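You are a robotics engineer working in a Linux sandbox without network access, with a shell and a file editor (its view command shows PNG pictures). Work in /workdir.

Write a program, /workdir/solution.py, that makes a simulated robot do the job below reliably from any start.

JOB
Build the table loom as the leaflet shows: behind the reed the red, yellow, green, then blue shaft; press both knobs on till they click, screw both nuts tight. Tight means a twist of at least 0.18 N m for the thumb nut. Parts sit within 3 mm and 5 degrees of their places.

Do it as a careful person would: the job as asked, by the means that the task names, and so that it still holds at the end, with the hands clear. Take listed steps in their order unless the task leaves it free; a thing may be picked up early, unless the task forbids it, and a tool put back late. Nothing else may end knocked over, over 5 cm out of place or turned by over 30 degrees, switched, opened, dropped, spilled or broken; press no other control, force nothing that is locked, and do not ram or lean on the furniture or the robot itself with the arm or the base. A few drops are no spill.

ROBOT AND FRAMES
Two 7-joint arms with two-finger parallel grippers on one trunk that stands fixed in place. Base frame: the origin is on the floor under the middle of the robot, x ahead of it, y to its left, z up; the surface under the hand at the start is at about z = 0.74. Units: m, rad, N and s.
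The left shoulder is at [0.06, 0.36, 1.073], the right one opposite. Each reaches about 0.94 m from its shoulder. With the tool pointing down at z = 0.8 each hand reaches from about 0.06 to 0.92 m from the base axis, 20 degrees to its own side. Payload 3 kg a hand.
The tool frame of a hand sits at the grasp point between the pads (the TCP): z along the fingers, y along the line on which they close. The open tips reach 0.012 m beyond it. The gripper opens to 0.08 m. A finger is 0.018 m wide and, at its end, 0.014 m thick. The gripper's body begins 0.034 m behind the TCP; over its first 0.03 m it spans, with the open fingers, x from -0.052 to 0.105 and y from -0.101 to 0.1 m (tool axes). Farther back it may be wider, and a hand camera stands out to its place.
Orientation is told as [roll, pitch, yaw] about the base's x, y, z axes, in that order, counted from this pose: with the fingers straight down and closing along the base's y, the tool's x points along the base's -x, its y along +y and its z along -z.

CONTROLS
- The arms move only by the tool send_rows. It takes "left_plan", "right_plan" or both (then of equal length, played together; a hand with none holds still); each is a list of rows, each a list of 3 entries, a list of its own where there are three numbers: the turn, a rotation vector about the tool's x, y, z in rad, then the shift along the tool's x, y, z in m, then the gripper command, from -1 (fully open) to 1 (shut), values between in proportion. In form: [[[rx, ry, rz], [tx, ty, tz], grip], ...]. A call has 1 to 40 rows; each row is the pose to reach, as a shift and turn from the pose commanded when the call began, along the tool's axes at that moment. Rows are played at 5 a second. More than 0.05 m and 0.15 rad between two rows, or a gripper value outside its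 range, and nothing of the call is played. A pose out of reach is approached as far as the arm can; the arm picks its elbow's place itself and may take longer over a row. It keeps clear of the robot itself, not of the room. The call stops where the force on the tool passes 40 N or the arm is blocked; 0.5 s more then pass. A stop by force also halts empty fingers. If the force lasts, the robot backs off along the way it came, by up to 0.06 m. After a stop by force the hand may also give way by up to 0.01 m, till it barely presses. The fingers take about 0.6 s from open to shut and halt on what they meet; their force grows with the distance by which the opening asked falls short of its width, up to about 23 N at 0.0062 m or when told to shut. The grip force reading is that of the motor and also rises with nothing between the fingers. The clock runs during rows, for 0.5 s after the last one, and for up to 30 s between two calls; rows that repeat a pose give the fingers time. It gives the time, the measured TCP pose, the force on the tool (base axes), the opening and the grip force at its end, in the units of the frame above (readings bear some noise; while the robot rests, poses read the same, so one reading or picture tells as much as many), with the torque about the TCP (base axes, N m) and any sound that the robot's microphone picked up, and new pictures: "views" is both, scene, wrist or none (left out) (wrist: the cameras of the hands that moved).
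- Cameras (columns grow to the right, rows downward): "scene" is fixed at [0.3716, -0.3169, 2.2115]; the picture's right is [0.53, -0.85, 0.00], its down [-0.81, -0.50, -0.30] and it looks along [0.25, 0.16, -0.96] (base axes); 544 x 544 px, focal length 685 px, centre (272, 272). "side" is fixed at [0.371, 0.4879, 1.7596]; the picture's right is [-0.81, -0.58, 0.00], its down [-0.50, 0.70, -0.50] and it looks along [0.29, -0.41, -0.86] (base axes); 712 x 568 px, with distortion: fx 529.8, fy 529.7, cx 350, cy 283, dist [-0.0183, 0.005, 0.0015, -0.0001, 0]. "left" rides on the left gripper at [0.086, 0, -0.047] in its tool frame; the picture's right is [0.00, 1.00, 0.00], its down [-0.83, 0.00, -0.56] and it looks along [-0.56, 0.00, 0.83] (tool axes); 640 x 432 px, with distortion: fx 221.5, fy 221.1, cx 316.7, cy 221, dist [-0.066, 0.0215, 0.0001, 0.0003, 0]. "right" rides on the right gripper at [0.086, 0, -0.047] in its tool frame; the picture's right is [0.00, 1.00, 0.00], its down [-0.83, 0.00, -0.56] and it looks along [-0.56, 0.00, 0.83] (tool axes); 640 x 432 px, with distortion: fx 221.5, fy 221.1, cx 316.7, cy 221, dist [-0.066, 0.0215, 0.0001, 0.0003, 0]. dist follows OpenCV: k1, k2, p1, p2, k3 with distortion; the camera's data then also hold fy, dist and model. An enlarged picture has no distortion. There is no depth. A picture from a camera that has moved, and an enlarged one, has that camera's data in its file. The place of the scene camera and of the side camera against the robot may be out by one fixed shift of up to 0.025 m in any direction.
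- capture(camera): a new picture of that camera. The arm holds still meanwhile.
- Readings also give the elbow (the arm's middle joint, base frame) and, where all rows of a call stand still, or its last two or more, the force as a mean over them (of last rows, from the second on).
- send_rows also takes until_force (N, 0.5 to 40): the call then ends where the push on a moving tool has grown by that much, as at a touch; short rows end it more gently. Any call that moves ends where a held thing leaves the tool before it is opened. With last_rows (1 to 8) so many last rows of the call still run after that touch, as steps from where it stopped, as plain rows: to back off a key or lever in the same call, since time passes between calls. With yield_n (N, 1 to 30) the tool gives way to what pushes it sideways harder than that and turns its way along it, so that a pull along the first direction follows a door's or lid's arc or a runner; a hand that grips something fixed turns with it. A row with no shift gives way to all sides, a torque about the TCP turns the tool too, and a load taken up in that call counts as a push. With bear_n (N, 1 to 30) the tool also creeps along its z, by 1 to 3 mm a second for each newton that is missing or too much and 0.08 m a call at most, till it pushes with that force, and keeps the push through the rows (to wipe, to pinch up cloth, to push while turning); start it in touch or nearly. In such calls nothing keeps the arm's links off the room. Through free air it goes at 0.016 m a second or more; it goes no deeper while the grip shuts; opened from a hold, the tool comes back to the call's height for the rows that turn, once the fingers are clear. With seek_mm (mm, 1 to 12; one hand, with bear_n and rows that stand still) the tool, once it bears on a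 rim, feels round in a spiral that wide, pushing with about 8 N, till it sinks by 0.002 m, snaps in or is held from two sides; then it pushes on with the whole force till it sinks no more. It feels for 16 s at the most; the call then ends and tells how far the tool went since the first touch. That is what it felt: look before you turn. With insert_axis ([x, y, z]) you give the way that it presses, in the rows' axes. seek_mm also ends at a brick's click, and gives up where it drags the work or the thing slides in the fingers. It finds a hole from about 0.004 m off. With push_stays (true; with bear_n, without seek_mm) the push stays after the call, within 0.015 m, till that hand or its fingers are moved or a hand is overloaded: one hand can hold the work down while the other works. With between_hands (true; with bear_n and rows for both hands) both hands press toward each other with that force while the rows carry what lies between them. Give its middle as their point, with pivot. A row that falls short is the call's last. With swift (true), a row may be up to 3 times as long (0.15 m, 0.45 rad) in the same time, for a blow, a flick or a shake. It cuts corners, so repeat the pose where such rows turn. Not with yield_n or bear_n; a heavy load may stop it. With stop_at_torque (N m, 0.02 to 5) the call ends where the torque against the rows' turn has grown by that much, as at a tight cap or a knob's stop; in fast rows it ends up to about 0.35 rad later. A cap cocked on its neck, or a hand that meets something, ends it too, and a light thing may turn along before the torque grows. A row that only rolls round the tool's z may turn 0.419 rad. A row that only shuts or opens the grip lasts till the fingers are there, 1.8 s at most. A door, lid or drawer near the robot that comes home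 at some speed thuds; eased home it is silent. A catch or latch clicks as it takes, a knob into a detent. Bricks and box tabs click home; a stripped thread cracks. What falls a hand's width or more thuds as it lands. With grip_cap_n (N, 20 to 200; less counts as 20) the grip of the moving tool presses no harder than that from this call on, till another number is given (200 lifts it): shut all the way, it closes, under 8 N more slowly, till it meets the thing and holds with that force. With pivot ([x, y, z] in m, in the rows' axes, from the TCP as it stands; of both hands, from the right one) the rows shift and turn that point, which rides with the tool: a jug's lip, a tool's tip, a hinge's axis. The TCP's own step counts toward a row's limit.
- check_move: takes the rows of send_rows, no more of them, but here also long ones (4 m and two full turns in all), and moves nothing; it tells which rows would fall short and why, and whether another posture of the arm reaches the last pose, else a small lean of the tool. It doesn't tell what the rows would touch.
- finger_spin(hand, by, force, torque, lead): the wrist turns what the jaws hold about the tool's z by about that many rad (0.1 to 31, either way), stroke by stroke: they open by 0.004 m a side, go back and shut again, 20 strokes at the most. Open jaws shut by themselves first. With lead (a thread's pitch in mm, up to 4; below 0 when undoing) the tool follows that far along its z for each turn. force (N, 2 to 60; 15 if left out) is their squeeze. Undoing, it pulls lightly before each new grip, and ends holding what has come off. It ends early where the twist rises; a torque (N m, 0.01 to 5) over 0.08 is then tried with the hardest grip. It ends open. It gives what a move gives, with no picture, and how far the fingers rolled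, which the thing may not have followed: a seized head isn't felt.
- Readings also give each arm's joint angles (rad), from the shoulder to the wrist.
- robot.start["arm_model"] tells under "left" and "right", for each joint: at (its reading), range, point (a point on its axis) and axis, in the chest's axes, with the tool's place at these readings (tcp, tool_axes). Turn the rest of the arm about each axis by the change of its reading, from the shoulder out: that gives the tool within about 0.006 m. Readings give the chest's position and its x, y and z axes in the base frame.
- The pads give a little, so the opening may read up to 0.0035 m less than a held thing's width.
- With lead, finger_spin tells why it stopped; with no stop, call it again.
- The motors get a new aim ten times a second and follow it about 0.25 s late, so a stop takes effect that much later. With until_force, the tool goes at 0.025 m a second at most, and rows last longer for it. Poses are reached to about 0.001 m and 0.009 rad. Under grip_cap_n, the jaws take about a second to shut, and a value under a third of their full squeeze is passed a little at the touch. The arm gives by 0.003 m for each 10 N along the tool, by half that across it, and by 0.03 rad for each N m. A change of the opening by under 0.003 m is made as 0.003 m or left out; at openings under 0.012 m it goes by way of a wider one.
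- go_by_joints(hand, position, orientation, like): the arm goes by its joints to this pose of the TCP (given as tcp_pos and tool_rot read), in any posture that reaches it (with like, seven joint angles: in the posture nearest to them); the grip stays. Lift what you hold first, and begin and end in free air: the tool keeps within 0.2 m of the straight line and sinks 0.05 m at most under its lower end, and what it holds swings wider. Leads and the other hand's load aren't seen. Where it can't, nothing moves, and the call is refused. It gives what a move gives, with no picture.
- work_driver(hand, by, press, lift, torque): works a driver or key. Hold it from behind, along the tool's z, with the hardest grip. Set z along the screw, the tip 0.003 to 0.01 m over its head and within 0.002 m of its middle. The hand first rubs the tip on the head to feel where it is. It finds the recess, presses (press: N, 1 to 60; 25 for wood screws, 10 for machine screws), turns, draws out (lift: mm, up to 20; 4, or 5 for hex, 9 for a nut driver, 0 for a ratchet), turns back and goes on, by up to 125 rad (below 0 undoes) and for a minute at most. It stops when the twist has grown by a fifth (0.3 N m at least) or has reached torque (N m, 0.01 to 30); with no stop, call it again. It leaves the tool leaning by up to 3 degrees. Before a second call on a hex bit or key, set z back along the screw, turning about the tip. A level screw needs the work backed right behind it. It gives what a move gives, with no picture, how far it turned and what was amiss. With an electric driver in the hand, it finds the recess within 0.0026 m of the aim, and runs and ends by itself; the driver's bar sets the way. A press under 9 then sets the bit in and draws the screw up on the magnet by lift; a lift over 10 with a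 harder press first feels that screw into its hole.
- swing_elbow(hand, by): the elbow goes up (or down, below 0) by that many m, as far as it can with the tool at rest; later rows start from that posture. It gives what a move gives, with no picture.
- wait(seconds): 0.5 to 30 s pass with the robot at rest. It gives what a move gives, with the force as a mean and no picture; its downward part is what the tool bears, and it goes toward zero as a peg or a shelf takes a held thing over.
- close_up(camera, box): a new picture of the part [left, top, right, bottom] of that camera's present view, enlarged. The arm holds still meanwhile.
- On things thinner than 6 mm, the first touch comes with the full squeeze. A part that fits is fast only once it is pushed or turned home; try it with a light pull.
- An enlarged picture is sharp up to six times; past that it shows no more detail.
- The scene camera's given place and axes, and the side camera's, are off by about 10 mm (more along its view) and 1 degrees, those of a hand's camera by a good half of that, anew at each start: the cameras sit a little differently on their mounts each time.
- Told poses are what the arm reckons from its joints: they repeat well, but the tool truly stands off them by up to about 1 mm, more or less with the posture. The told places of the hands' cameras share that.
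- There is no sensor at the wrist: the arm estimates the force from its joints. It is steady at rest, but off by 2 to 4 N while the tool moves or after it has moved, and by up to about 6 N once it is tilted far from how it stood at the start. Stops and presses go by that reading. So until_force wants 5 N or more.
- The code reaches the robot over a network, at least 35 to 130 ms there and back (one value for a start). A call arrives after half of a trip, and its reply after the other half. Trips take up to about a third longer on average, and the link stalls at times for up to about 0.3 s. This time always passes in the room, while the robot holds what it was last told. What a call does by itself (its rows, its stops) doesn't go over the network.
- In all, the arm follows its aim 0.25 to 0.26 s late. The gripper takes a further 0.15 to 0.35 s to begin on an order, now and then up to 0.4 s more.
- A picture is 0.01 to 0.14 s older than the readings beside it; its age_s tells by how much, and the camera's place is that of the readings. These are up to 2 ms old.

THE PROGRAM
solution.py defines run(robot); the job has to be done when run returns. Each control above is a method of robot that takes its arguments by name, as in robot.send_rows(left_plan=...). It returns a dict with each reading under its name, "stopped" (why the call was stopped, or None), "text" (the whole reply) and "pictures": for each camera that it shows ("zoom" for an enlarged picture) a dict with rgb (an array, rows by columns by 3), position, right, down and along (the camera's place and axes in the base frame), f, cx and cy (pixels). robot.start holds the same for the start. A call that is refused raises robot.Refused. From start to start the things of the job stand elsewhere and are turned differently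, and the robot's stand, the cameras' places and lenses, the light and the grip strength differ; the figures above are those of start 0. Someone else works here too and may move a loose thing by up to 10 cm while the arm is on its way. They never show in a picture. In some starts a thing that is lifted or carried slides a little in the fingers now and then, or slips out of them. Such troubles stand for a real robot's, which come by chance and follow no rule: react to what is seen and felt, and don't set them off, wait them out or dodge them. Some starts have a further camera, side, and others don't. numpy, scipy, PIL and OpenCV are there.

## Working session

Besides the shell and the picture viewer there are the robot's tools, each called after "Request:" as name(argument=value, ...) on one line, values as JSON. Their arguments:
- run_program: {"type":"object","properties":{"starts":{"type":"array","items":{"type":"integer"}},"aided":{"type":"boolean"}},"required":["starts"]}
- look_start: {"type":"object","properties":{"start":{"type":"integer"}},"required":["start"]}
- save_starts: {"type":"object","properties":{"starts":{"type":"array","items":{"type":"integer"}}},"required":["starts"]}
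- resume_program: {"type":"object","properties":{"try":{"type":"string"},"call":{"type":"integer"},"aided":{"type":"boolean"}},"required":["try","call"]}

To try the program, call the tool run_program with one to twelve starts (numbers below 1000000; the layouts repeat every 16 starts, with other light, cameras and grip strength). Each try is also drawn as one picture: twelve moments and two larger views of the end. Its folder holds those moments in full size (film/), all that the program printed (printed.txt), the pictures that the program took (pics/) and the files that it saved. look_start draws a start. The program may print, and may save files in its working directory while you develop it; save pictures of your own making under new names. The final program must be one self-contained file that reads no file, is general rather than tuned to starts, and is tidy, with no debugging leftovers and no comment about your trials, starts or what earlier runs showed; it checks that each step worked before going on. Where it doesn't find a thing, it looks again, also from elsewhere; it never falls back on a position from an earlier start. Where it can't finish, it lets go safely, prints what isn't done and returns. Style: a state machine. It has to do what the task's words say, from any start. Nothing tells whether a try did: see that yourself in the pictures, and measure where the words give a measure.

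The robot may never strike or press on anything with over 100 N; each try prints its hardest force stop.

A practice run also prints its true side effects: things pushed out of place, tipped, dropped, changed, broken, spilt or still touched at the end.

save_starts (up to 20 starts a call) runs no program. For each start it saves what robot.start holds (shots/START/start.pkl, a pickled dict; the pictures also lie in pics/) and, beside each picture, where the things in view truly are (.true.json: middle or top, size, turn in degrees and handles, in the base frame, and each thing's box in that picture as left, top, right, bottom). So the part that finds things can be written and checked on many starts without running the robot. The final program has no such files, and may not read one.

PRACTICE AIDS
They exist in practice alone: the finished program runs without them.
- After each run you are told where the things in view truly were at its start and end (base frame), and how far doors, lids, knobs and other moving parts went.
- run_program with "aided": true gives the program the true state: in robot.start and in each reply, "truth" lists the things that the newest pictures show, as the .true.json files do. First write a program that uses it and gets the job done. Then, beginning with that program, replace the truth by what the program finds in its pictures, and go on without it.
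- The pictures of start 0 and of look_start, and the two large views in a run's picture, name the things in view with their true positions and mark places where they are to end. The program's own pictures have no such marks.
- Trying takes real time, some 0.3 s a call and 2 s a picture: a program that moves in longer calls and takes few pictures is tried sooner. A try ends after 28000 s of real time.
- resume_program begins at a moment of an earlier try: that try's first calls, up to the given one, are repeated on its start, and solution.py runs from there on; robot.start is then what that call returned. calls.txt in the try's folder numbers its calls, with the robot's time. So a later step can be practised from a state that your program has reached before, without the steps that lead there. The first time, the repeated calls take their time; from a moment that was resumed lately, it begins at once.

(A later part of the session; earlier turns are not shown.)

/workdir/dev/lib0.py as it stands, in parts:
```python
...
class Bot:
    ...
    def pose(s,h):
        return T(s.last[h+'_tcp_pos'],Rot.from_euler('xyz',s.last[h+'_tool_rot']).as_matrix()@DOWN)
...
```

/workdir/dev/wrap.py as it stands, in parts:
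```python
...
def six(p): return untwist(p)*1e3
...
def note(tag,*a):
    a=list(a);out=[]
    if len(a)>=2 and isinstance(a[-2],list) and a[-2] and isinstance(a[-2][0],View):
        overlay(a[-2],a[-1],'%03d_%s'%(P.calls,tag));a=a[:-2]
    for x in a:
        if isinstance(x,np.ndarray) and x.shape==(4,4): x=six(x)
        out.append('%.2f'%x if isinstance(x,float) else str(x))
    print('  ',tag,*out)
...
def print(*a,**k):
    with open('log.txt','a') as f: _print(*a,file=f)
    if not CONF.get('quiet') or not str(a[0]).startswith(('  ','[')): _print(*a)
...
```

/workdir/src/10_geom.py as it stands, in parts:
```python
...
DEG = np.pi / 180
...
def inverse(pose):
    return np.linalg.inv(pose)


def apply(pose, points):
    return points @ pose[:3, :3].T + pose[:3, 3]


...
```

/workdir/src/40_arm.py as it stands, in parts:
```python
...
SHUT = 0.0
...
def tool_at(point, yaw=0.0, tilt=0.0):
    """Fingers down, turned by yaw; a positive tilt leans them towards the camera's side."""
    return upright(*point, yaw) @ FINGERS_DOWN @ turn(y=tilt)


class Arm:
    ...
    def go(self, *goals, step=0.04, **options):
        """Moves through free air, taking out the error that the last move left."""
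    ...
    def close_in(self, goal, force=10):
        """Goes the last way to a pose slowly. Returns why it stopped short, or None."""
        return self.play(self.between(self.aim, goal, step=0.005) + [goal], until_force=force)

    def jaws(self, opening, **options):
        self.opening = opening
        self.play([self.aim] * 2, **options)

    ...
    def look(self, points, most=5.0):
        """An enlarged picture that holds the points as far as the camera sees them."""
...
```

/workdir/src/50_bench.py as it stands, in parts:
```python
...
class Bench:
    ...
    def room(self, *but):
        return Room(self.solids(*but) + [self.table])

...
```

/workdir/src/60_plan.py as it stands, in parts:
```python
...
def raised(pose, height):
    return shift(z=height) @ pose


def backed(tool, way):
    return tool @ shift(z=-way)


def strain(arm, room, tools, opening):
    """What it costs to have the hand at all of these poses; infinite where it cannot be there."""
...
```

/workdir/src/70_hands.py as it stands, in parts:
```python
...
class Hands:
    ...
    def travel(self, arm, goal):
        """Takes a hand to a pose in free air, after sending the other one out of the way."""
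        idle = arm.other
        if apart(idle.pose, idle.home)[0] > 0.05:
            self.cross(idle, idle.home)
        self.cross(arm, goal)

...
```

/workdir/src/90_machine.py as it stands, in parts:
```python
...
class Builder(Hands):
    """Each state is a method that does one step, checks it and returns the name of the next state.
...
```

```bash
cd /workdir && cat src/70_hands.py
```

```text
# ---------------------------------------------------------------- moving about and looking

CARRY_ROOM = 0.03
LOOKOUT = 1.04
SURE = 0.45


def patch(y, half, xs=(0.45, 1.05)):
    """The corners of a strip across the table."""
    return [(x, y + side * half, TABLE_Z) for x in xs for side in (-1, 1)]


class Hands:
    """Both arms at the bench: their ways through free air and what their cameras find."""

    def __init__(self, robot):
        self.robot = robot
        self.arms = [Arm(robot, name) for name in HANDS]
        self.arms[0].other, self.arms[1].other = self.arms[::-1]
        self.bench, self.lost = None, None

    def route(self, arm, goal):
        """The lowest way up, across and down that keeps hand and load clear of the known things."""
        if not self.bench:
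            return [goal]
        room, hand = self.bench.room(arm.load), hand_boxes(arm.width)

        def gap(tool):
            gaps = [room.gap(hand, tool), room.gap(*arm.limb(tool))]
            if arm.load:
                gaps.append(room.gap(arm.load.shape.filled, tool @ arm.held))
            return min(gaps)

        start, best = arm.pose, (-np.inf, None)
        ends = gap(start), gap(goal)
        for level in min(start[2, 3], goal[2, 3]) + np.arange(0, 0.42, 0.03):
            tops = [arm.drawn_in(raised(end, max(0, level - end[2, 3]))) for end in (start, goal)]
            legs = ((start, tops[0], ends[0]), (*tops, CARRY_ROOM), (tops[1], goal, ends[1]))
            lack = min(gap(tool) - min(needed, CARRY_ROOM) for a, b, needed in legs
                       for tool in arm.between(a, b, step=0.02))
            if lack > best[0] + 0.001:
                best = lack, tops + [goal]
            if lack > -0.002:
                break
        return best[1]

    def travel(self, arm, goal):
        """Takes a hand to a pose in free air, after sending the other one out of the way."""
        idle = arm.other
        if apart(idle.pose, idle.home)[0] > 0.05:
            self.cross(idle, idle.home)
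        self.cross(arm, goal)

    def cross(self, arm, goal):
        if apart(arm.pose, goal)[0] < 0.03 and apart(arm.pose, goal)[1] < 0.1:
            stopped = arm.go(goal, step=0.015)
        else:
            stopped = arm.go(*self.route(arm, goal), step=0.035 if arm.load else 0.045)
        distance, angle = apart(arm.pose, goal)
        if stopped or distance > 0.01 or angle > 0.08:
            arm.shunned.append(goal)
            raise Setback(f"the {arm.name} hand did not get to its place: {stopped or 'out of reach'}")

    def squeeze(self, arm, way):
        """Moves one hand by a short way and the other by as much against it. Returns the force between them."""
        goals = {arm: shift(*way) @ arm.aim, arm.other: shift(*-way) @ arm.other.aim}
        plans = [hand.plan([goal] * 2) for hand, goal in goals.items()]
        reply = self.robot.send_rows(**plans[0], **plans[1])
        for hand, goal in goals.items():
            hand.read(reply)
            hand.aim = hand.pose if reply["stopped"] else goal
        return (arm.other.force - arm.force) @ unit(way) / 2

    def look_from_above(self, y, half=0.2):
        """A view straight down on a strip of the table, by the nearer hand."""
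        arm = self.arms[int(y < 0)]
        self.travel(arm, arm.drawn_in(tool_at((0.72, y, 1.16), np.pi, 28 * DEG)))
        return arm.look(patch(y, half))

    def look_from_front(self, y, half=0.22):
        arm = self.arms[int(y < 0)]
        self.travel(arm, arm.drawn_in(tool_at((0.6, y, 1.13))))
        return arm.look(patch(y, half))

    def look_over(self, part):
        """Views of the loom and of one part in it, from above and from two sides."""
        base, (x, y, _) = self.bench.base, part.pose[:3, 3]
        arm, views = self.arms[int(y < base.pose[1, 3] + 0.05)], []
        for ahead, yaw in ((-0.02, 0), (0.02, np.pi)):
            self.travel(arm, arm.drawn_in(tool_at((x + ahead, y, 1.03), yaw * -arm.sign)))
            views += [arm.look(apply(base.pose @ shift(z=0.08), 1.1 * base.shape.corners))]
            views += [] if part is base else self.study(arm, part.shape, part.pose)
        return views

    def look_around(self, point, half=0.17):
        """Views of what lies about a point, from three sides."""
        arm = max(self.arms, key=lambda arm: arm.slack(tool_at((*point[:2], LOOKOUT))))
        wound, yaw = arm.winding(tool_at((*point[:2], LOOKOUT)))
        views = []
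        for third in (-1, 0, 1):
            tool = tool_at((*point[:2], LOOKOUT), yaw - wound + third * 115 * DEG) @ shift(0.05)
            self.travel(arm, arm.drawn_in(tool))
            views.append(arm.look(around((*point[:2], TABLE_Z), half) * (1 - UP) + TABLE_Z * UP))
        return views

    def find_table(self, aside):
        """Looks over the table with both cameras. Returns its bounds and about where the base lies."""
        views = []
        for arm in self.arms:
            y = 0.25 * arm.sign + aside
            self.cross(arm, tool_at((0.6, y, 1.13)))
            wide = arm.look(patch(y, 0.7))
            arm.white = wide.white = table_white(wide)
            views += [wide, arm.look(patch(y, 0.22))]
        bounds = table_bounds(views)
        return bounds, rough_place(views, KINDS["base"], bounds)

    def calibrate(self, arm, base):
        """Learns how a camera sits on its hand by looking at the base from four sides. Returns the base's pose."""
        shape, s, views = SHAPES["base"], arm.sign, []
        corners = apply(base @ shift(z=0.02), shape.corners * 1.08)
        for x, y, z, yaw, tilt in ((-0.14, -0.03, 1.0, 60, 0), (-0.1, 0, 1.0, 0, 0), (-0.1, 0.04, 1.0, -90, 0),
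                                   (-0.09, 0.02, 1.02, -175, 22)):
            self.travel(arm, arm.drawn_in(tool_at((base[0, 3] + x, base[1, 3] + y * s, z), yaw * s * DEG, tilt * DEG)))
            views.append(arm.look(corners))
        for _ in range(2):
            fits = [(np.eye(4), base @ turn(z=flip)) for flip in (0, np.pi)]
            for _ in range(3):
                fits = [calibrate(views, shape, *fit[:2]) for fit in fits]
            mount, pose, merit = max(fits, key=lambda fit: fit[2])
            note("calibrate", str([round(fit[2], 2) for fit in fits]), mount, pose)
            if merit > 0.72:
                arm.mount = mount
                return pose
            base = rough_place(views, KINDS["base"], base[:2, 3] + [[-0.12], [0.12]])
            if base is None:
                break
        raise Setback(f"the {arm.name} camera does not make out the base")

    def sweep(self, bounds, aside=0.0):
        """Views of the whole table from above and from the front."""
        right, left = bounds[:, 1] + (0.26, -0.16)
        ys = np.linspace(left, right, 5) + aside
        views = []
        for strip in (ys[ys >= 0], ys[ys < 0][::-1]):
            views += [self.look_from_above(y) for y in strip[::-1]]
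            views += [self.look_from_front(y) for y in strip[::2]]
        return views

    def spot(self, views, name, bounds=None):
        """Enters in the bench those parts of a kind that it lacks and that the views show."""
        bench, kind = self.bench, KINDS[name]
        if len(bench.named(name)) < kind.count:
            for merit, pose in candidates(views, kind, bench.bounds if bounds is None else bounds, bench.solids()):
                fixed = [solid for solid in bench.solids() if solid[0] is not STANDS.get(kind.form)]
                clear = Room(fixed).gap(kind.shape.filled, pose) > -0.006
                if merit > SURE and clear and len(bench.named(name)) < kind.count:
                    bench.add(name, pose)
        return len(bench.named(name)) == kind.count

    def find_base(self, views):
        """Looks for the base, with what is fitted in it, about where it was. Tells whether it is found."""
        bench, base = self.bench, self.bench.base
        wide = base.pose[:2, 3] + np.array([[-1], [1]]) * (0.12 + base.kind.margin)
        room = np.ones(plan_view(views[0], views[0].tone, wide, 0)[1].shape, bool)
        guesses = [base.pose] + [pose for view in views for _, pose in propose(view, base.kind, wide, room, 2)]
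        fits = []
        for guess in guesses:
            guess = guess @ turn(z=np.pi * (guess[:3, 0] @ base.pose[:3, 0] < 0))
            fits.append(settle(views, bench.whole(), guess, standing(base.shape, 0.008), bench.unfitted()))
        pose, merit = max(fits, key=lambda fit: fit[1])
        note("found base", merit, inverse(base.pose) @ pose, views, [(base.shape, pose)])
        if merit > SURE:
            bench.move_base(pose)
        return merit > SURE

    def study(self, arm, shape, pose):
        """Views of a solid: the whole of it and, where it is long, each end enlarged."""
        views = [arm.look(apply(pose, shape.corners + 0.012 * np.sign(shape.corners - shape.bounds.mean(0))))]
        if shape.bounds[1, 0] > 0.05:
            for end in shape.bounds[:, 0]:
                near = np.c_[np.clip(shape.corners[:, 0], end - 0.06, end + 0.06), shape.corners[:, 1:]]
                views.append(arm.look(apply(pose, near)))
        return views

    def feel(self, arm):
        """Measures how the load sits between the fingers. Returns how well it is seen."""
        part, best = arm.load, (None, -1)
        view = arm.look(apply(arm.pose @ arm.held, 1.2 * part.shape.corners))
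        view.load, others = [], self.bench.solids(part)
        for play in (0.0005, 0.003, 0.009):
            spread = np.array([play, 0.0003, play, 0.002, 10 * play * (part.name != "nut"), 0.003 * (not part.kind.round)])
            fit = settle([view], part.shape, arm.pose @ arm.held, spread, others, inverse(arm.held)[:3, 3])
            best = fit if fit[1] > best[1] + 0.08 else best
            if best[1] > 0.85:
                break
        note("held", best[1], inverse(arm.pose @ arm.held) @ best[0] if best[1] else None)
        if best[1] > SURE:
            arm.held = inverse(arm.pose) @ best[0]
        part.pose = arm.pose @ arm.held
        return best[1]

    def gauge(self, views, seat):
        """Measures where the base and the hosts of a seat stand."""
        bench, base = self.bench, self.bench.base
        loads = [arm.load for arm in self.arms]
        spread = np.array([0.004, 0.004, 0.001, 0.003, 0.003, 0.02])
        pose, merit = settle(views, bench.whole(), base.pose, spread, bench.solids(*bench.frame(), *loads))
        note("base", merit, inverse(base.pose) @ pose)
        if merit < SURE:
            self.lost = base
            raise Setback("the loom is not where it was")
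        bench.move_base(pose)
        for host in bench.hosts(seat):
            spread = np.array([0.0025 if host.kind.form == "roller" else 0.0005, 0.0005, 0.0003, 0.012, 0.002, 0.004])
            pose, seen = settle(views, host.shape, base.pose @ host.place, spread, bench.solids(host, *loads))
            note("host", seen, inverse(base.pose @ host.place) @ pose)
            host.pose = pose if seen > SURE else host.pose

    def examine(self, views, part):
        """Measures a fitted part. Returns its pose, if it is seen, and whether that is in its place."""
        bench, best = self.bench, (None, SURE)
        goal = bench.actual(part.seat, part.place)
        for play in (0.001, 0.003, 0.008):
            spread = np.array([play, 0.001, play, 0.012, 0.02, 0.006])
            if part.kind.round:
                spread = np.array([0.001, 0.001, play, 0.003, 0.003, 0])
            fit = settle(views, part.shape, goal, spread, bench.solids(part))
            best = fit if fit[1] > best[1] + 0.1 else best
        pose = best[0]
        note("examine", part.seat.name, best[1], None if pose is None else inverse(goal) @ pose, views, [(part.shape, goal if pose is None else pose)])
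        if pose is None:
            return None, False
        middle = part.shape.bounds.mean(0)
        off = np.abs(apply(inverse(goal) @ pose, middle) - middle)
        return pose, np.all(off < (0.006, 0.003, 0.003)) and apart(goal, pose)[1] < 3 * DEG
```

```bash
cd /workdir && cat src/90_machine.py
```

```text
# ---------------------------------------------------------------- the state machine

NUDGES = MM * np.array([(0, 0)] + sorted(itertools.product(both_ways(0.9, 1.8, 2.7, 3.6), both_ways(0.9, 1.8)),
                                         key=lambda nudge: np.hypot(nudge[0], 1.7 * nudge[1]))[:31])
MOST_REPEATS, MOST_SETBACKS, MOST_MOVES = 6, 40, 90
SINKING_FORCE = 11
THREAD_PITCH = 0.001
FEWEST_TURNS, MOST_TURNS = 4, 16
TIGHT, TIGHTER = 0.22, 0.3


class Builder(Hands):
    """Each state is a method that does one step, checks it and returns the name of the next state.

    A step that fails raises Setback, which leads to the state recover.
    """

    def __init__(self, robot):
        super().__init__(robot)
        self.steps = leaflet()
        self.move, self.moves = None, 0
        self.setbacks, self.doubts = [], []

    def run(self, state="survey"):
        while state != "done":
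            try:
                state = getattr(self, state)()
            except (Setback, self.robot.Refused) as trouble:
                print("Setback:", trouble)
                self.setbacks.append(str(trouble))
                hopeless = self.setbacks.count(str(trouble)) > MOST_REPEATS or len(self.setbacks) > MOST_SETBACKS
                state = "give_up" if hopeless else "recover"

    @property
    def aside(self):
        """How far to shift the points of view, so that a second look differs from the first."""
        return (0, 0.08, -0.08)[len(self.setbacks) % 3]

    def open_seats(self):
        return [[seat for seat in step if not seat.part] for step in self.steps if not all(seat.part for seat in step)]

    def at_hand(self):
        """Whether a part for the next step of the leaflet is known, if a step is left."""
        return all(any(self.bench.loose(seat.kind) for seat in step) for step in self.open_seats()[:1])

    def let_go(self, arm, opening):
        arm.load = None
        arm.jaws(opening)
        arm.go(arm.drawn_in(backed(arm.pose, BACK_OFF)), step=0.015)

    # ---- finding things

    def survey(self):
        bounds, base = self.find_table(self.aside)
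        if base is None:
            raise Setback("the base is not in sight")
        for arm in self.arms[::-1]:
            base = self.calibrate(arm, base)
        views = self.sweep(bounds)
        bounds[0, 0] = table_bounds(views)[0, 0]
        self.bench = Bench(bounds, base)
        self.take_stock(views)
        if self.bench.lacking():
            self.take_stock(views + self.sweep(bounds, 0.08))
        return "choose"

    def take_stock(self, views):
        bench = self.bench
        for name in bench.lacking():
            self.spot(views, name)
        bench.free = bare(views, bench.bounds, TABLE_Z) | bench.cells([[solid] for solid in bench.solids()], 0.025)
        note("stock", bench.lacking(), views[:9], bench.solids())

    def search(self):
        bench, part = self.bench, self.lost
        if part:
            if part is not bench.base and part in bench.parts:
                bench.parts.remove(part)
            y = part.pose[1, 3] + self.aside
            views = [self.look_from_above(y), self.look_from_front(y)]
            if part is not bench.base:
                near = np.clip(part.pose[:2, 3] + [[-0.13], [0.13]], *bench.bounds)
                self.spot(views, part.name, near)
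                note("search", bench.lacking(), views, bench.solids())
            elif not self.find_base(views):
                raise Setback("the base is not in sight")
            self.lost = None
            if not bench.lacking():
                return "choose"
        self.take_stock(self.sweep(bench.bounds, self.aside))
        if not self.at_hand():
            raise Setback(f"no {self.open_seats()[0][0].kind} is in sight")
        return "choose"

    def choose(self):
        bench, steps = self.bench, self.open_seats()
        self.move, self.moves = None, self.moves + 1
        if self.moves > MOST_MOVES:
            return "give_up"
        if self.lost or not self.at_hand():
            return "search"
        if not steps:
            return "inspect"
        drawn = bench.workplace() is None
        self.move = (clearing_move(self.arms, bench, steps)
                     or (fitting_move(self.arms, bench, steps[0]) if drawn else drawing_move(self.arms, bench)))
        if not self.move:
            self.lost = next(part for seat in steps[0] for part in bench.loose(seat.kind)) if drawn else bench.base
            raise Setback(f"no hand can bring the {self.lost.name} to its place")
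        return "sight"

    # ---- fetching a part

    def sight(self):
        move, bench = self.move, self.bench
        arm, part = move.arm, move.part
        arm.opening = move.opening
        self.travel(arm, viewpoint(arm, bench.room(), part, move.tool()))
        views = self.study(arm, part.shape, part.pose)
        pose, merit = locate(views, part.kind, part.pose, bench.solids(part))
        note("sight", merit, inverse(part.pose) @ pose, views, [(part.shape, pose)])
        if merit < SURE:
            self.lost = part
            raise Setback(f"the {part.name} is not where it was")
        part.pose = move.origin = pose
        return "take"

    def take(self):
        move = self.move
        arm, part, tool = move.arm, move.part, move.tool()
        self.lost = part
        stopped = arm.go(backed(tool, 0.028), step=0.02, until_force=15) or arm.close_in(tool)
        if stopped and apart(arm.pose, tool)[0] > part.grasp.shortfall:
            raise Setback(f"the fingers met something on their way to the {part.name}")
        arm.jaws(SHUT)
        note("take", arm.width * 1e3, bool(stopped), inverse(tool) @ arm.pose, arm.force)
        if not -0.0025 < arm.width - part.grasp.width < 0.0025 + 0.01 * abs(move.lean):
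            arm.jaws(move.opening)
            raise Setback(f"the {part.name} is not between the fingers")
        slid = twist(untwist(inverse(tool) @ arm.pose) * (1, 0, 1, 0, 1, 0))
        self.lost, arm.load, arm.held = None, part, inverse(move.grip @ slid)
        return "draw" if part is self.bench.base else "carry"

    def draw(self):
        move = self.move
        arm, base = move.arm, move.part
        arm.held = inverse(arm.pose) @ base.pose
        stopped = arm.go(move.goal @ inverse(arm.held), step=0.008, until_force=25)
        note("draw", arm.width * 1e3, stopped, arm.force)
        base.pose, self.lost = arm.pose @ arm.held, base
        self.let_go(arm, move.opening)
        if stopped:
            raise Setback("the base has met something")
        return "search"

    def carry(self):
        move = self.move
        arm, part = move.arm, move.part
        arm.go(raised(arm.pose, 0.025), step=0.008)
        way = (move.seat.depth if move.seat else 0) + 0.012
        self.travel(arm, move.goal @ shift(z=way) @ move.grip)
        note("carry", arm.width * 1e3)
        return "park" if not move.seat else "brace" if part.name == "knob" else "aim"

    def park(self):
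        move = self.move
        arm, part = move.arm, move.part
        self.feel(arm)
        arm.close_in(move.goal @ inverse(arm.held))
        part.pose = move.goal
        note("park", inverse(move.goal) @ arm.pose @ arm.held, arm.force)
        self.let_go(arm, move.opening)
        return "choose"

    # ---- setting a part into its seat

    def aim(self):
        move, bench = self.move, self.bench
        arm, part, seat = move.arm, move.part, move.seat
        mouth, views = move.goal @ shift(z=seat.depth), []
        ends = part.shape.bounds[:, 0].clip(-0.11, 0.11) * (not part.kind.round)
        over, *aside = vantages(arm, bench.room(part), mouth)
        arm.go(over, step=0.025)
        if self.feel(arm) < SURE:
            raise Setback(f"the {part.name} hangs askew in the fingers")
        for tool in aside or [over]:
            arm.go(tool, step=0.025)
            views.append(arm.look(apply(bench.base.pose @ shift(z=0.05), 2 * bench.base.shape.corners)))
            views += [arm.look(apply(mouth, around((x, 0, 0), 0.035))) for x in np.unique(ends)]
        self.gauge(views, seat)
        note("aim", views, [(p.shape, p.pose) for p in bench.parts if p.place is not None])
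        move.goal = bench.actual(seat, move.place)
        note("goal", inverse(bench.base.pose @ move.place) @ move.goal)
        arm.go(over, move.goal @ shift(z=seat.depth + 0.02) @ inverse(arm.held), step=0.025)
        self.feel(arm)
        return "insert"

    def height(self):
        """How far the load still is from its place, along the axis of its seat."""
        arm = self.move.arm
        return (inverse(self.move.goal) @ arm.pose @ arm.held)[2, 3]

    def poise(self):
        """Holds the load just outside its seat; each further attempt tries another spot nearby."""
        move = self.move
        arm = move.arm
        if move.attempts == len(NUDGES):
            raise Setback(f"the {move.seat.name} does not go in")
        goal = move.goal @ shift(*NUDGES[move.attempts])
        move.attempts += 1
        if arm.go(goal @ shift(z=move.seat.depth + 0.003) @ inverse(arm.held), step=0.005, until_force=18):
            raise Setback(f"something is in the way of the {move.seat.name}")
        arm.centre(arm.held[:3, 3], goal)
        note("over", inverse(move.goal) @ arm.pose @ arm.held)

    def sway(self):
        """Rocks the load on its way into a pocket of the base, so that an end that catches slips off the rim."""
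        move = self.move
        beats = np.arange(1, 25)
        ways = np.c_[2 * np.sin(beats * np.pi / 4), 0.9 * np.sin(beats * np.pi / 3), np.linspace(-1, -5, len(beats))] * MM
        ways[:, 2] += move.seat.depth - self.height()
        move.arm.play([shift(*move.goal[:3, :3] @ way) @ move.arm.aim for way in ways], until_force=SINKING_FORCE)

    def withdraw(self):
        move = self.move
        move.arm.go(shift(*move.goal[:3, 2] * (move.seat.depth + 0.004 - self.height())) @ move.arm.pose, step=0.005)

    def sink(self, level):
        """Lowers the load along the seat's axis to a level above its place. Tells whether both of its ends follow."""
        move = self.move
        arm, part = move.arm, move.part
        arm.close_in(shift(*move.goal[:3, 2] * (level - 0.0005 - self.height())) @ arm.aim, SINKING_FORCE)
        self.feel(arm)
        ends = apply(inverse(move.goal) @ part.pose, part.shape.bounds * (1, 0, 0))[:, 2]
        note("sink", inverse(move.goal) @ part.pose, ends * 1e3, arm.force)
        return ends.max() - level < 0.0033 and np.ptp(ends) < 0.004

    def insert(self):
        move = self.move
        seat = move.seat
        self.poise()
        if move.attempts > 1 and not seat.hosts:
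            self.sway()
        started = max(seat.depth - 0.006, seat.drop)
        if not self.sink(started) or (started > seat.drop + 0.001 and not self.sink(seat.drop)):
            self.withdraw()
            return "aim" if move.attempts % 4 == 1 else "insert"
        return "screw" if move.part.name == "nut" else "release"

    # ---- screwing a nut on

    def spin(self, angle, torque):
        """Turns the nut and centres the fingers on it again. Tells whether its twist has reached the torque."""
        move = self.move
        arm = move.arm
        rolled, stopped = arm.spin(angle, THREAD_PITCH, torque)
        move.turns += rolled / (2 * np.pi)
        note("spin", rolled, stopped, inverse(move.goal) @ arm.pose @ arm.held, arm.width * 1e3)
        way = max(0, move.seat.drop - move.turns * THREAD_PITCH)
        arm.go(shift(*apply(move.goal, move.grip[:3, 3] + way * UP) - arm.point) @ arm.pose, step=0.005)
        return stopped

    def screw(self):
        move = self.move
        move.arm.load = None
        if move.turns > MOST_TURNS:
            self.doubts.append(f"the {move.seat.name} may not be tight")
            return "release"
        return "tighten" if self.spin(4 * np.pi, TIGHT) else "screw"

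    def tighten(self):
        move = self.move
        self.spin(1.5, TIGHTER)
        if not self.spin(1.5, TIGHT):
            return "screw"
        move.proven = move.turns > FEWEST_TURNS
        return "release"

    # ---- pressing a knob on

    def brace(self):
        move, bench = self.move, self.bench
        helper, (roller,) = move.arm.other, bench.hosts(move.seat)
        helper.opening = SHUT
        outward = -bench.base.pose[:3, 0]
        self.cross(helper, raised(shift(*0.012 * outward) @ backing_tool(helper, bench, roller), 0.08))
        views = [helper.look(apply(bench.base.pose, 2 * bench.base.shape.corners)),
                 helper.look(apply(roller.pose, roller.shape.corners))]
        self.gauge(views, move.seat)
        note("brace", views, [(p.shape, p.pose) for p in bench.parts if p.place is not None])
        tool = backing_tool(helper, bench, roller)
        helper.go(shift(*0.008 * outward) @ tool, step=0.02)
        helper.close_in(tool, 6)
        note("braced", inverse(tool) @ helper.pose, helper.force)
        return "align"

    def align(self):
        move, bench = self.move, self.bench
        arm, seat = move.arm, move.seat
        goal = bench.actual(seat, move.place)
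        eye = (inverse(arm.held) @ arm.lens)[:2, 3]
        aside = -unit(eye) * max(np.linalg.norm(eye), 0.025)
        arm.go(goal @ shift(*aside, seat.depth + 0.01) @ inverse(arm.held), step=0.012)
        self.feel(arm)
        views = [arm.look(apply(goal, around((0, 0, 0.01), 0.016)))]
        stub, merit = settle(views, STUB, goal, np.array([0.004, 0.004, 0.001, 0, 0, 0]))
        note("stub", merit, inverse(goal) @ stub, views, [(STUB, stub)])
        move.goal = stub if merit > SURE else goal
        return "press"

    def press(self):
        move = self.move
        arm, seat, inward = move.arm, move.seat, -move.goal[:3, 2]
        helper = arm.other
        self.poise()
        arm.told = ""
        arm.close_in(shift(*inward * (seat.depth + 0.001)) @ arm.aim, 6)
        force = 0
        for _ in range(24):
            if "snap" in arm.told or force > (34 if self.height() < 0.011 else 9):
                break
            force = self.squeeze(arm, 0.0015 * inward)
            note("push", inverse(move.goal) @ arm.pose @ arm.held, force, (arm.point - helper.point) @ inward * 1e3)
        if "snap" not in arm.told:
            self.squeeze(arm, -0.0003 * max(force, 1) * inward)
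            self.withdraw()
            return "align"
        arm.load, move.proven = None, True
        move.fill()
        self.squeeze(arm, -0.0003 * max(force, 1) * inward)
        arm.jaws(0.042)
        helper.go(shift(*inward * 0.012) @ helper.pose, step=0.01)
        self.cross(helper, helper.home)
        return "release"

    # ---- checking the work

    def release(self):
        move = self.move
        move.fill()
        self.let_go(move.arm, max(move.arm.width, move.part.grasp.width + 2 * FINGER_ROOM[-1]))
        return "choose" if move.proven else "check"

    def check(self):
        move, bench = self.move, self.bench
        arm, part = move.arm, move.part
        pose, home = self.examine(self.study(arm, part.shape, part.pose), part)
        if not home:
            views = self.look_over(part)
            self.gauge(views, part.seat)
            pose, home = self.examine(views, part)
        if not home:
            name, part.seat.part, part.seat, part.place = part.seat.name, None, None, None
            part.pose, self.lost = (part.pose, part) if pose is None else (pose, None)
            raise Setback(f"the {name} does not sit in its place")
        part.pose = bench.actual(part.seat, part.place)
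        return "choose"

    def inspect(self):
        bench = self.bench
        views = self.look_over(bench.base)
        self.gauge(views, self.steps[0][0])
        for part in bench.parts:
            if part.seat:
                pose, home = self.examine(views, part)
                if pose is not None and not home:
                    self.doubts.append(f"the {part.seat.name} looks out of its place")
        for arm in self.arms:
            self.cross(arm, arm.home)
        print("All steps of the leaflet are done" + "".join(", but " + doubt for doubt in self.doubts) + ".")
        return "done"

    # ---- after a setback

    def put_down(self, arm):
        """Sets a load down where it can be taken again."""
        move, part = self.move, arm.load
        if part is self.bench.base:
            part.pose, self.lost = arm.pose @ arm.held, part
        else:
            goal = resting_place(arm, self.bench, move.origin @ move.spin)
            self.travel(arm, raised(goal @ inverse(arm.held), 0.03))
            arm.close_in(goal @ inverse(arm.held))
            part.pose = goal @ inverse(move.spin)
        self.let_go(arm, move.opening)

    def clear_hands(self):
        """Empties both hands and takes them away from the work. Tells whether a lost load may lie in its seat."""
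        move, landed = self.move, False
        for arm in sorted(self.arms, key=lambda arm: arm.load is not None):
            if arm.bereft:
                part, arm.load = arm.load, None
                part.pose = arm.pose @ arm.held
                landed = move.seat and part.name != "knob" and np.linalg.norm((part.pose - move.goal)[:2, 3]) < 0.02
                self.lost = None if landed else part
            elif arm.load:
                self.put_down(arm)
            if apart(arm.pose, arm.home)[0] > 0.05:
                if arm.point[2] < 1.0:
                    arm.go(arm.drawn_in(backed(arm.pose, 0.04)), step=0.01)
                try:
                    self.cross(arm, arm.home)
                except Setback:
                    arm.unwind()
        return landed

    def recover(self):
        if self.clear_hands():
            self.move.fill()
            return "check"
        return "choose" if self.bench else "survey"

    def give_up(self):
        try:
            self.clear_hands()
        except (Setback, self.robot.Refused) as trouble:
            print("The hands are not clear:", trouble)
        print("Not done:", ", ".join(seat.name for step in self.open_seats() for seat in step) or "the last look")
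        return "done"


def run(robot):
    Builder(robot).run()
```

```bash
cd /workdir && ls runs; grep -il "slip" runs/*/printed.txt runs/*/log.txt 2>/dev/null; for f in runs/03[4-9]*/printed.txt runs/040*/printed.txt; do echo == $f; grep -i "setback\|Not done\|All steps" $f | head -20; done; cat dev/wrap.py; cat tools/build.py; cat tools/off.py
```

```text
002_start4
004_start4
005_start4
006_start4
007_start4
008_start4
009_start4
010_start4
011_start101
011_start118
011_start135
011_start16
011_start33
011_start50
011_start67
011_start84
012_start152
012_start169
012_start186
012_start203
012_start220
012_start237
012_start254
012_start271
013_start1
014_start1
015_start1
016_start1
017_start1
018_start1
019_start1
020_start1
021_start1
022_start1
023_start1
024_start1
025_start1
026_start1
027_start1
028_start1
029_start1
030_start1
031_start1
032_start1
033_start1
034_start1
035_start1000
035_start1001
035_start1002
035_start1003
037_start1003
038_start1003
039_start1002
040_start1004
041_start1005
runs/035_start1000/printed.txt
runs/035_start1001/printed.txt
runs/035_start1002/printed.txt
runs/039_start1002/printed.txt
runs/040_start1004/printed.txt
runs/035_start1000/log.txt
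runs/035_start1001/log.txt
runs/035_start1002/log.txt
runs/039_start1002/log.txt
runs/040_start1004/log.txt
== runs/034_start1/printed.txt
== runs/035_start1000/printed.txt
Setback: the warp roller does not go in
Setback: the warp roller does not go in
Setback: the loom is not where it was
Setback: the loom is not where it was
Setback: the warp roller has slipped out of the fingers
Setback: the cloth roller has slipped out of the fingers
Setback: no cloth roller is in sight
Setback: no cloth roller is in sight
Setback: no cloth roller is in sight
Setback: no cloth roller is in sight
Setback: no cloth roller is in sight
Setback: no cloth roller is in sight
Setback: no cloth roller is in sight
Setback: no cloth roller is in sight
Setback: no cloth roller is in sight
Not done: cloth roller, warp roller, cloth knob, warp knob, front beam, back beam, left post, right post, red shaft, yellow shaft, green shaft, blue shaft, castle top, left nut, right nut, reed, reed cap
== runs/035_start1001/printed.txt
Setback: the right camera does not make out the base
Setback: the right camera does not make out the base
Setback: the warp roller has slipped out of the fingers
Setback: no warp roller is in sight
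Setback: no warp roller is in sight
Setback: no warp roller is in sight
Setback: no warp roller is in sight
Setback: no warp roller is in sight
Setback: no warp roller is in sight
Setback: no warp roller is in sight
Setback: no warp roller is in sight
Setback: no warp roller is in sight
Setback: no warp roller is in sight
Setback: no warp roller is in sight
Setback: no warp roller is in sight
Not done: warp roller, cloth knob, warp knob, front beam, back beam, left post, right post, red shaft, yellow shaft, green shaft, blue shaft, castle top, left nut, right nut, reed, reed cap
== runs/035_start1002/printed.txt
Setback: the knob is not between the fingers
Setback: the yellow shaft has slipped out of the fingers
Setback: the castle top has slipped out of the fingers
Setback: the left nut does not get tight
Setback: the left nut does not get tight
Setback: no hand can bring the left nut to its place
Setback: no hand can bring the left nut to its place
Setback: no hand can bring the left nut to its place
Setback: no hand can bring the left nut to its place
Setback: no hand can bring the left nut to its place
Setback: no hand can bring the left nut to its place
Setback: no hand can bring the left nut to its place
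Setback: no hand can bring the left nut to its place
Setback: no hand can bring the left nut to its place
Setback: no hand can bring the left nut to its place
Not done: left nut, right nut, reed, reed cap
== runs/035_start1003/printed.txt
Setback: the right side does not go in
Setback: no hand can bring the front beam to its place
Setback: no hand can bring the front beam to its place
Setback: no hand can bring the front beam to its place
Setback: no hand can bring the front beam to its place
Setback: no hand can bring the front beam to its place
Setback: no hand can bring the front beam to its place
Setback: no hand can bring the front beam to its place
Setback: no hand can bring the front beam to its place
Setback: no hand can bring the front beam to its place
Setback: no hand can bring the front beam to its place
Setback: no hand can bring the front beam to its place
Setback: no hand can bring the front beam to its place
Setback: no hand can bring the front beam to its place
Setback: no hand can bring the front beam to its place
Not done: front beam, left post, right post, red shaft, yellow shaft, green shaft, blue shaft, castle top, left nut, right nut, reed, reed cap
== runs/037_start1003/printed.txt
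== runs/038_start1003/printed.txt
== runs/039_start1002/printed.txt
Setback: the reed does not sit in its place
Setback: the reed has slipped out of the fingers
Setback: the reed cap hangs askew in the fingers
Setback: the loom is not where it was
Setback: the base is not in sight
Setback: the base is not in sight
Setback: the base is not in sight
Setback: the base is not in sight
Setback: the base is not in sight
Setback: the base is not in sight
Setback: the base is not in sight
Not done: reed cap
== runs/040_start1004/printed.txt
Setback: the knob has slipped out of the fingers
Setback: the yellow shaft has slipped out of the fingers
Setback: no yellow shaft is in sight
Setback: no yellow shaft is in sight
Setback: no yellow shaft is in sight
Setback: no yellow shaft is in sight
Setback: no yellow shaft is in sight
Setback: no yellow shaft is in sight
Setback: no yellow shaft is in sight
Not done: yellow shaft, green shaft, blue shaft, castle top, left nut, right nut, reed, reed cap
import pickle,base64,io,sys,time,traceback,types
from PIL import Image
np.set_printoptions(precision=1,suppress=True,linewidth=200)
class Proxy:
    def __init__(s,robot): s.r=robot;s.calls=0;s.start=robot.start;s.Refused=robot.Refused;s.t=0;s.last=None
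    def __getattr__(s,n):
        f=getattr(s.r,n)
        def g(**k):
            s.calls+=1;r=f(**k);s.t=r.get('t',s.t);s.last=r
            if n!='check_move':
                odd=[l for l in r['text'].split(chr(10)) if l and not l.startswith(('t:','left','right','chest','zoom','stopped'))]
                odd=[l for l in odd if not l.startswith(('fingers rolled','strokes','stops so far'))]
                if r.get('stopped') and 'as much as was asked' not in r['stopped']: odd.append(r['stopped'])
                if odd and n!='close_up': print('   TEXT',n,odd)
            return r
        return g
class Pk(pickle.Pickler):
    def persistent_id(s,o):
        if isinstance(o,Proxy): return 'robot'
        if isinstance(o,type) and o.__name__ in globals() and globals()[o.__name__] is o and o.__module__==Builder.__module__: return 'c:'+o.__name__
        if isinstance(o,Grasp): return 's:GRASPS:'+[n for n in GRASPS if GRASPS[n] is o][0]
        if isinstance(o,Kind): return 'k:'+[n for n in KINDS if KINDS[n] is o][0]
        if isinstance(o,Shape):
            for d in ('SHAPES','STANDS'):
                for n,v in globals()[d].items():
                    if v is o: return 's:%s:%s'%(d,n)
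class Un(pickle.Unpickler):
    def persistent_load(s,p):
        if p=='robot': return s.robot
        p=p.split(':')
        return globals()[p[1]] if p[0]=='c' else KINDS[p[1]] if p[0]=='k' else globals()[p[1]][p[2]]
def dumps(o):
    import zlib;b=io.BytesIO();Pk(b).dump(o);return zlib.compress(b.getvalue())
def loads(b,robot):
    import zlib;u=Un(io.BytesIO(zlib.decompress(b)));u.robot=robot;return u.load()
def six(p): return untwist(p)*1e3
def overlay(views,solids,name):
    tiles=[]
    for v in views:
        img=np.ascontiguousarray(v.rgb.astype(np.uint8))
        for k,(shape,pose) in enumerate(solids):
            if v.load and v.load[0][0] is shape and apart(v.load[0][1],pose)[0]<.005: v=copy.copy(v);v.load=[]
            S=Sight(v,shape,pose,0.002,solids[:k]+solids[k+1:]);L=inverse(v.pose)@pose
            if not S.count: continue
            S.choose(L,0.0003)
            for p,o in zip(v.pixel(apply(L,S.points)),S.agreement(L)): cv2.circle(img,tuple(int(round(a*16)) for a in p),10,(0,255,0) if o else (255,0,0),-1,shift=4)
        tiles.append(cv2.resize(img,(640,432)) if img.shape[:2]!=(432,640) else img)
    while len(tiles)>3 and len(tiles)%3: tiles.append(tiles[0]*0)
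    Image.fromarray(np.vstack([np.hstack(tiles[k:k+3]) for k in range(0,len(tiles),3)])).save('ov_%s.jpg'%name,quality=90)
def note(tag,*a):
    a=list(a);out=[]
    if len(a)>=2 and isinstance(a[-2],list) and a[-2] and isinstance(a[-2][0],View):
        overlay(a[-2],a[-1],'%03d_%s'%(P.calls,tag));a=a[:-2]
    for x in a:
        if isinstance(x,np.ndarray) and x.shape==(4,4): x=six(x)
        out.append('%.2f'%x if isinstance(x,float) else str(x))
    print('  ',tag,*out)
class Stop(BaseException): pass
_print=print
def print(*a,**k):
    with open('log.txt','a') as f: _print(*a,file=f)
    if not CONF.get('quiet') or not str(a[0]).startswith(('  ','[')): _print(*a)
def run(robot):
    global P
    P=Proxy(robot);T0=time.time();n=0;state='survey'
    if CONF['blob']:
        b,state,n,P.calls=loads(base64.b64decode(CONF['blob']),P);state=CONF['state'] or state
        fresh={s.name:s for step in leaflet() for s in step}
        for step in b.steps:
            for s in step:
                for k,v in fresh[s.name].__dict__.items():
                    if k!='part' and (k in('pose','depth','drop') or not hasattr(s,k)): setattr(s,k,v)
    else: b=Builder(P)
    seen={};count=[n];stop=(CONF['stop'] or '').split(':')
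    def hook(name):
        f=getattr(Builder,name)
        def g(self):
            seen[name]=seen.get(name,0)+1;count[0]+=1
            open('ck_%03d_%s_call%d.pkl'%(count[0],name,P.calls),'wb').write(dumps((self,name,count[0]-1,P.calls)))
            if name==stop[0] and seen[name]>=int((stop+['1'])[1]): print('STOP at',count[0],name,'call',P.calls);raise Stop
            m=self.move
            print('[%d] %s c%d t%.0f'%(count[0],name,P.calls,P.t),(m.seat.name if m.seat else 'park '+m.part.name)+' '+m.arm.name[0] if m and name=='sight' else '')
            return f(self)
        setattr(Builder,name,g)
    for name in 'survey search choose sight take draw carry park aim insert screw tighten brace align press release check inspect recover give_up'.split():
        if not hasattr(Builder,name): setattr(Builder,name,lambda s:'done')
        hook(name)
    try: b.run(state)
    except Stop: pass
    open('log_end.txt','w').write('real %.0f cpu %.0f'%(time.time()-T0,time.process_time()))
"""build.py [final] | [dev] [resume=RUNDIR:N] [stop=STATE[:count]] [x=dev/file.py] [state=NAME] [pics]"""
import sys,glob,base64,pickle,os
os.chdir('/workdir')
src=''.join(open(f).read() for f in sorted(glob.glob('src/*.py')))
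args=dict((a.split('=',1)+[''])[:2] for a in sys.argv[1:])
if 'final' in args:
    import re;src=re.sub(r'(?m)^ *note\(.*\n','',src)
    open('solution.py','w').write(src.rstrip()+'\n');sys.exit()
conf=dict(stop=args.get('stop'),state=args.get('state'),quiet='loud' not in args,blob=None)
if 'resume' in args:
    d,n=args['resume'].split(':');d=glob.glob(f'runs/{d}*')[0]
    f=glob.glob(f'{d}/ck_{int(n):03d}_*.pkl')[0];conf['blob']=base64.b64encode(open(f,'rb').read()).decode()
    print('resume',os.path.basename(d),os.path.basename(f))
src+='\n\nCONF=%r\n'%conf+open('dev/wrap.py').read()
if 'x' in args: src+='\n'+open(args['x']).read()
open('solution.py','w').write(src)
"""from off import *: the program's names plus wrap helpers, offline"""
import sys;sys.path.insert(0,'/workdir/tools')
from dv import source,montage,survey,truth,SETS
CONF=dict(blob=None,stop=None,state=None)
exec(source()+open('/workdir/dev/wrap.py').read())
import glob
def ck(run,n): return loads(open(glob.glob(f'/workdir/runs/{run}*/ck_{n:03d}_*')[0],'rb').read(),None)[0]
import builtins
print=builtins.print
```

```bash
cd /workdir && for r in 035_start1000 035_start1001 035_start1002 039_start1002 040_start1004; do echo == $r; grep -n -i -B6 -A6 "has slipped" runs/$r/log.txt | cut -c1-170; done
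```

```text
== 035_start1000
791-   TEXT send_rows ['stops so far: 1, the hardest at 41 N']
792-   TEXT send_rows ['stops so far: 1, the hardest at 41 N']
793-   take 30.10 [ 0.2  0.6 -0.7 -0.3 -2.6  1. ]
794-[183] carry c1028 t1106 
795-   TEXT send_rows ['stops so far: 1, the hardest at 41 N']
796-   TEXT send_rows ['stops so far: 1, the hardest at 41 N']
797:Setback: the warp roller has slipped out of the fingers
798-[184] recover c1030 t1111 
799-   TEXT send_rows ['stops so far: 1, the hardest at 41 N']
800-   TEXT send_rows ['stops so far: 1, the hardest at 41 N']
801-   TEXT send_rows ['stops so far: 1, the hardest at 41 N']
802-   TEXT send_rows ['stops so far: 1, the hardest at 41 N']
803-[185] choose c1034 t1119 
--
832-   TEXT send_rows ['stops so far: 1, the hardest at 41 N']
833-   TEXT send_rows ['stops so far: 1, the hardest at 41 N']
834-   take 30.10 [ 0.  -0.1 -0.4  0.  -4.9  2.3]
835-[190] carry c1070 t1197 
836-   TEXT send_rows ['stops so far: 1, the hardest at 41 N']
837-   TEXT send_rows ['stops so far: 2, the hardest at 41 N', 'stopped in row 14 (right hand): the force on the tool passed its limit at 41 N (the readings are from afte
838:Setback: the cloth roller has slipped out of the fingers
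839-[191] recover c1072 t1202 
840-   TEXT send_rows ['stops so far: 2, the hardest at 41 N']
841-   TEXT send_rows ['stops so far: 2, the hardest at 41 N']
842-   TEXT send_rows ['stops so far: 2, the hardest at 41 N']
843-   TEXT send_rows ['stops so far: 2, the hardest at 41 N']
844-[192] choose c1076 t1210 
== 035_start1001
107-   host 0.90 [ 0.1 -0.5  0.1  0.1  0.2  2.6]
108-   host 0.89 [ 0.   0.3 -0.2  5.  -1.1 -0.4]
109-   aim
110-   goal [ 0.3 -0.   0.  -0.   0.   0.9]
111-   TEXT send_rows ['stopped in row 5 (right hand): the held thing left the tool; the commanded pose is now the measured one']
112-[45] insert c226 t392 
113:Setback: the warp roller has slipped out of the fingers
114-[46] recover c227 t394 
115-[47] choose c230 t400 
116-[48] search c230 t400 
117-   search False
118-   stock ['warp roller']
119-[49] choose c261 t461 
== 035_start1002
395-[126] sight c558 t792 yellow shaft r
396-   sight 0.94 [ 0.9  0.4  0.5  0.  -0.  -3.7]
397-[127] take c562 t796 
398-   take 5.70 [-0.2 -0.1 -0.5 -1.5  4.9 -3. ]
399-[128] carry c565 t802 
400-   TEXT send_rows ['stopped in row 5 (right hand): the held thing left the tool; the commanded pose is now the measured one']
401:Setback: the yellow shaft has slipped out of the fingers
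402-[129] recover c566 t804 
403-[130] choose c568 t810 
404-[131] search c568 t810 
405-   search True
406-[132] choose c574 t824 
407-[133] sight c574 t824 yellow shaft r
--
483-[157] sight c677 t951 castle top l
484-   sight 0.97 [ 0.7  0.  -0.6 -0.   0.4 -0.3]
485-[158] take c683 t965 
486-   take 43.60 [-0.3  0.5 -0.  -2.1 -0.4 -2.3]
487-[159] carry c686 t972 
488-   TEXT send_rows ['stopped in row 4 (left hand): the held thing left the tool; the commanded pose is now the measured one']
489:Setback: the castle top has slipped out of the fingers
490-[160] recover c688 t975 
491-[161] choose c690 t980 
492-[162] search c690 t980 
493-   search True
494-[163] choose c696 t994 
495-[164] sight c696 t994 castle top l
== 039_start1002
610-   held 0.91 [-0.1  0.1 -0.2  0.   0.6 -0.4]
611-   held 0.98 [ 0.1  0.1 -0.   0.  -0.5 -0.6]
612-   base 0.88 [ 0.1 -0.1  0.6  0.   0.  -0. ]
613-   aim
614-   goal [ 0.  0.  0.  0.  0. -0.]
615-   TEXT send_rows ['stopped in row 12 (right hand): the held thing left the tool; the commanded pose is now the measured one']
616:Setback: the reed has slipped out of the fingers
617-[193] recover c845 t1553 
618-[194] check c847 t1559 
619-   examine reed 0.61 [ 0.3  0.3 -0.  -1.8  4.5  0.4]
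620-[195] choose c850 t1559 
621-[196] sight c850 t1559 reed cap l
622-   sight 0.80 [ 0.4  0.4 -1.3 -0.   0.6  0.2]
== 040_start1004
154-[55] sight c258 t416 park knob l
155-   sight 0.89 [-1.   0.6 -0.5 -0.   0.   0. ]
156-[56] take c261 t430 
157-   take 32.60 False [ 0.4  0.4 -0.4 -5.  -2.  -0.6] [-1.4  0.3 -0.1]
158-[57] carry c264 t436 
159-   TEXT send_rows ['stopped in row 8 (left hand): the held thing left the tool; the commanded pose is now the measured one']
160:Setback: the knob has slipped out of the fingers
161-[58] recover c266 t440 
162-[59] choose c268 t444 
163-[60] search c268 t444 
164-   search True
165-[61] choose c275 t459 
166-[62] sight c275 t459 cloth knob r
--
353-[117] sight c517 t751 yellow shaft r
354-   sight 0.94 [-2.6 -1.   1.1 -0.8 -0.6  0.4]
355-[118] take c522 t756 
356-   take 5.80 False [-0.8  0.6 -0.4  2.2 -1.4 -2.2] [ 0.4 -1.1  2.4]
357-[119] carry c525 t763 
358-   TEXT send_rows ['stopped in row 3 (right hand): the held thing left the tool; the commanded pose is now the measured one']
359:Setback: the yellow shaft has slipped out of the fingers
360-[120] recover c527 t765 
361-[121] choose c529 t771 
362-[122] search c529 t771 
363-   search False
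364-   stock ['yellow shaft']
365-Setback: no yellow shaft is in sight
```

View /workdir/runs/041_start1005/ov_179_drop8.jpg

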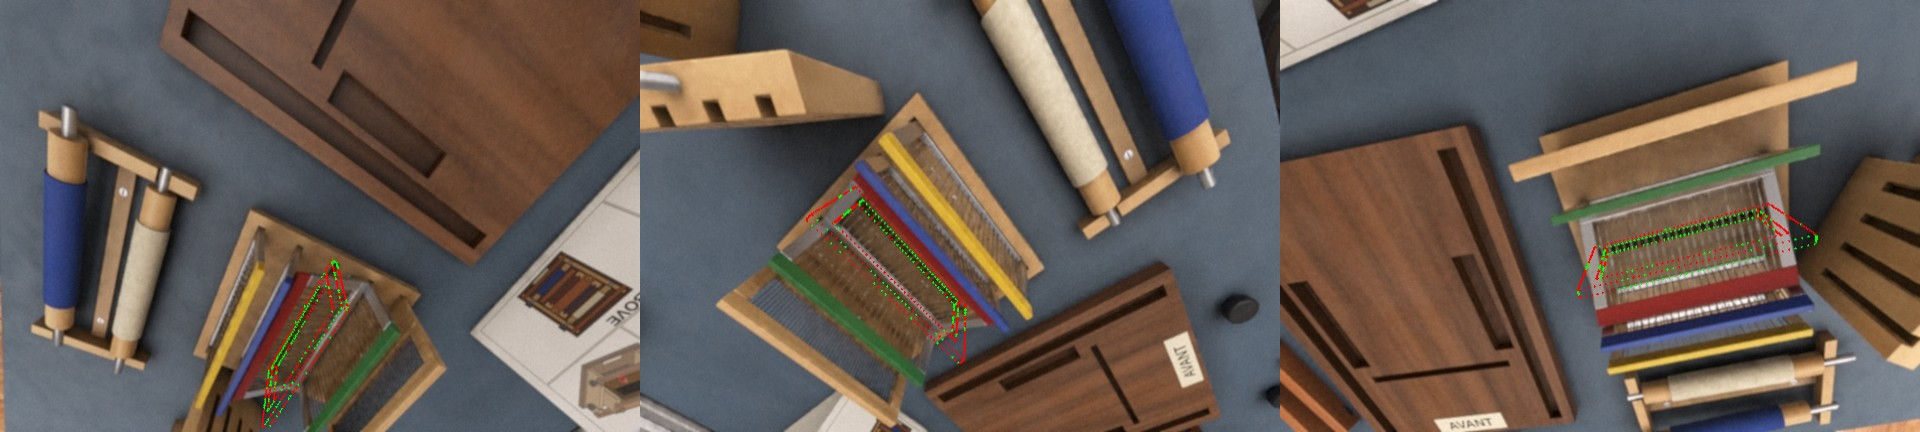

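View /workdir/runs/041_start1005/ov_052_heddle.jpg

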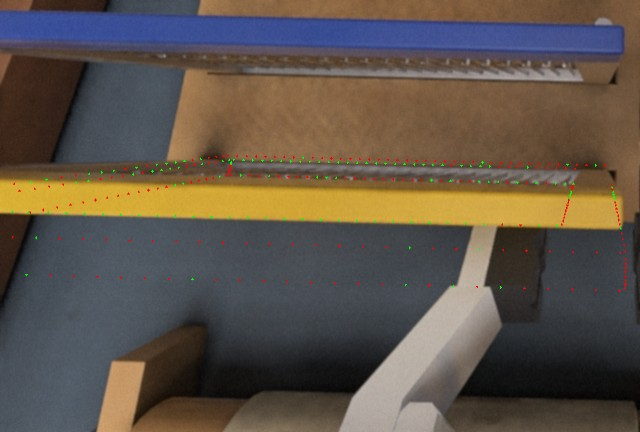

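```bash
cd /workdir && cat > dev/x_heddle.py <<'EOF'
def _choose(self):
    bench=self.bench;arm=self.arms[1]
    def truth_of(name):
        t=P.last.get('truth') or []
        return [(x['name'],x['centre'],x['yaw'],x['tilt']) for x in (t['things'] if isinstance(t,dict) else t) if name.split()[-1] in x['name']]
    front=min((p for p in bench.parts if p.kind.form=='shaft'),key=lambda p:p.pose[0,3])
    best=None
    for sx in (-1,1):
        for yaw in (90,-90):
            for tilt in (45,-45):
                tool=front.pose@tool_at((sx*.07675,0,.062),yaw*DEG,tilt*DEG)
                if tool[0,2]>0.3:
                    c=strain(arm,bench.room(),[tool,backed(tool,.03)],.0125+.010);print('stile',sx,yaw,tilt,c)
                    if not best or c<best[0]: best=c,tool
    if best[0]==np.inf: raise Stop
    tool=best[1]
    arm.opening=.0225
    self.travel(arm,backed(tool,.05));arm.go(backed(tool,.025),step=.01)
    st=arm.close_in(tool,6);print('heddle',st,six(inverse(tool)@arm.pose),arm.force)
    v=[arm.look(apply(front.pose,front.shape.corners))];print(truth_of('shaft'))
    if not st:
        arm.jaws(SHUT);print('width',arm.width*1e3);v.append(arm.look(apply(front.pose,front.shape.corners)))
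        arm.go(raised(arm.pose,.04),step=.008);v.append(arm.look(apply(front.pose,front.shape.corners)));print(truth_of('shaft'))
    note('heddle',v,[(front.shape,front.pose)])
    raise Stop
Builder.choose=_choose
EOF
python3 tools/build.py resume=041:2 x=dev/x_heddle.py loud
```

```text
resume 041_start1005 ck_002_choose_call47.pkl
```

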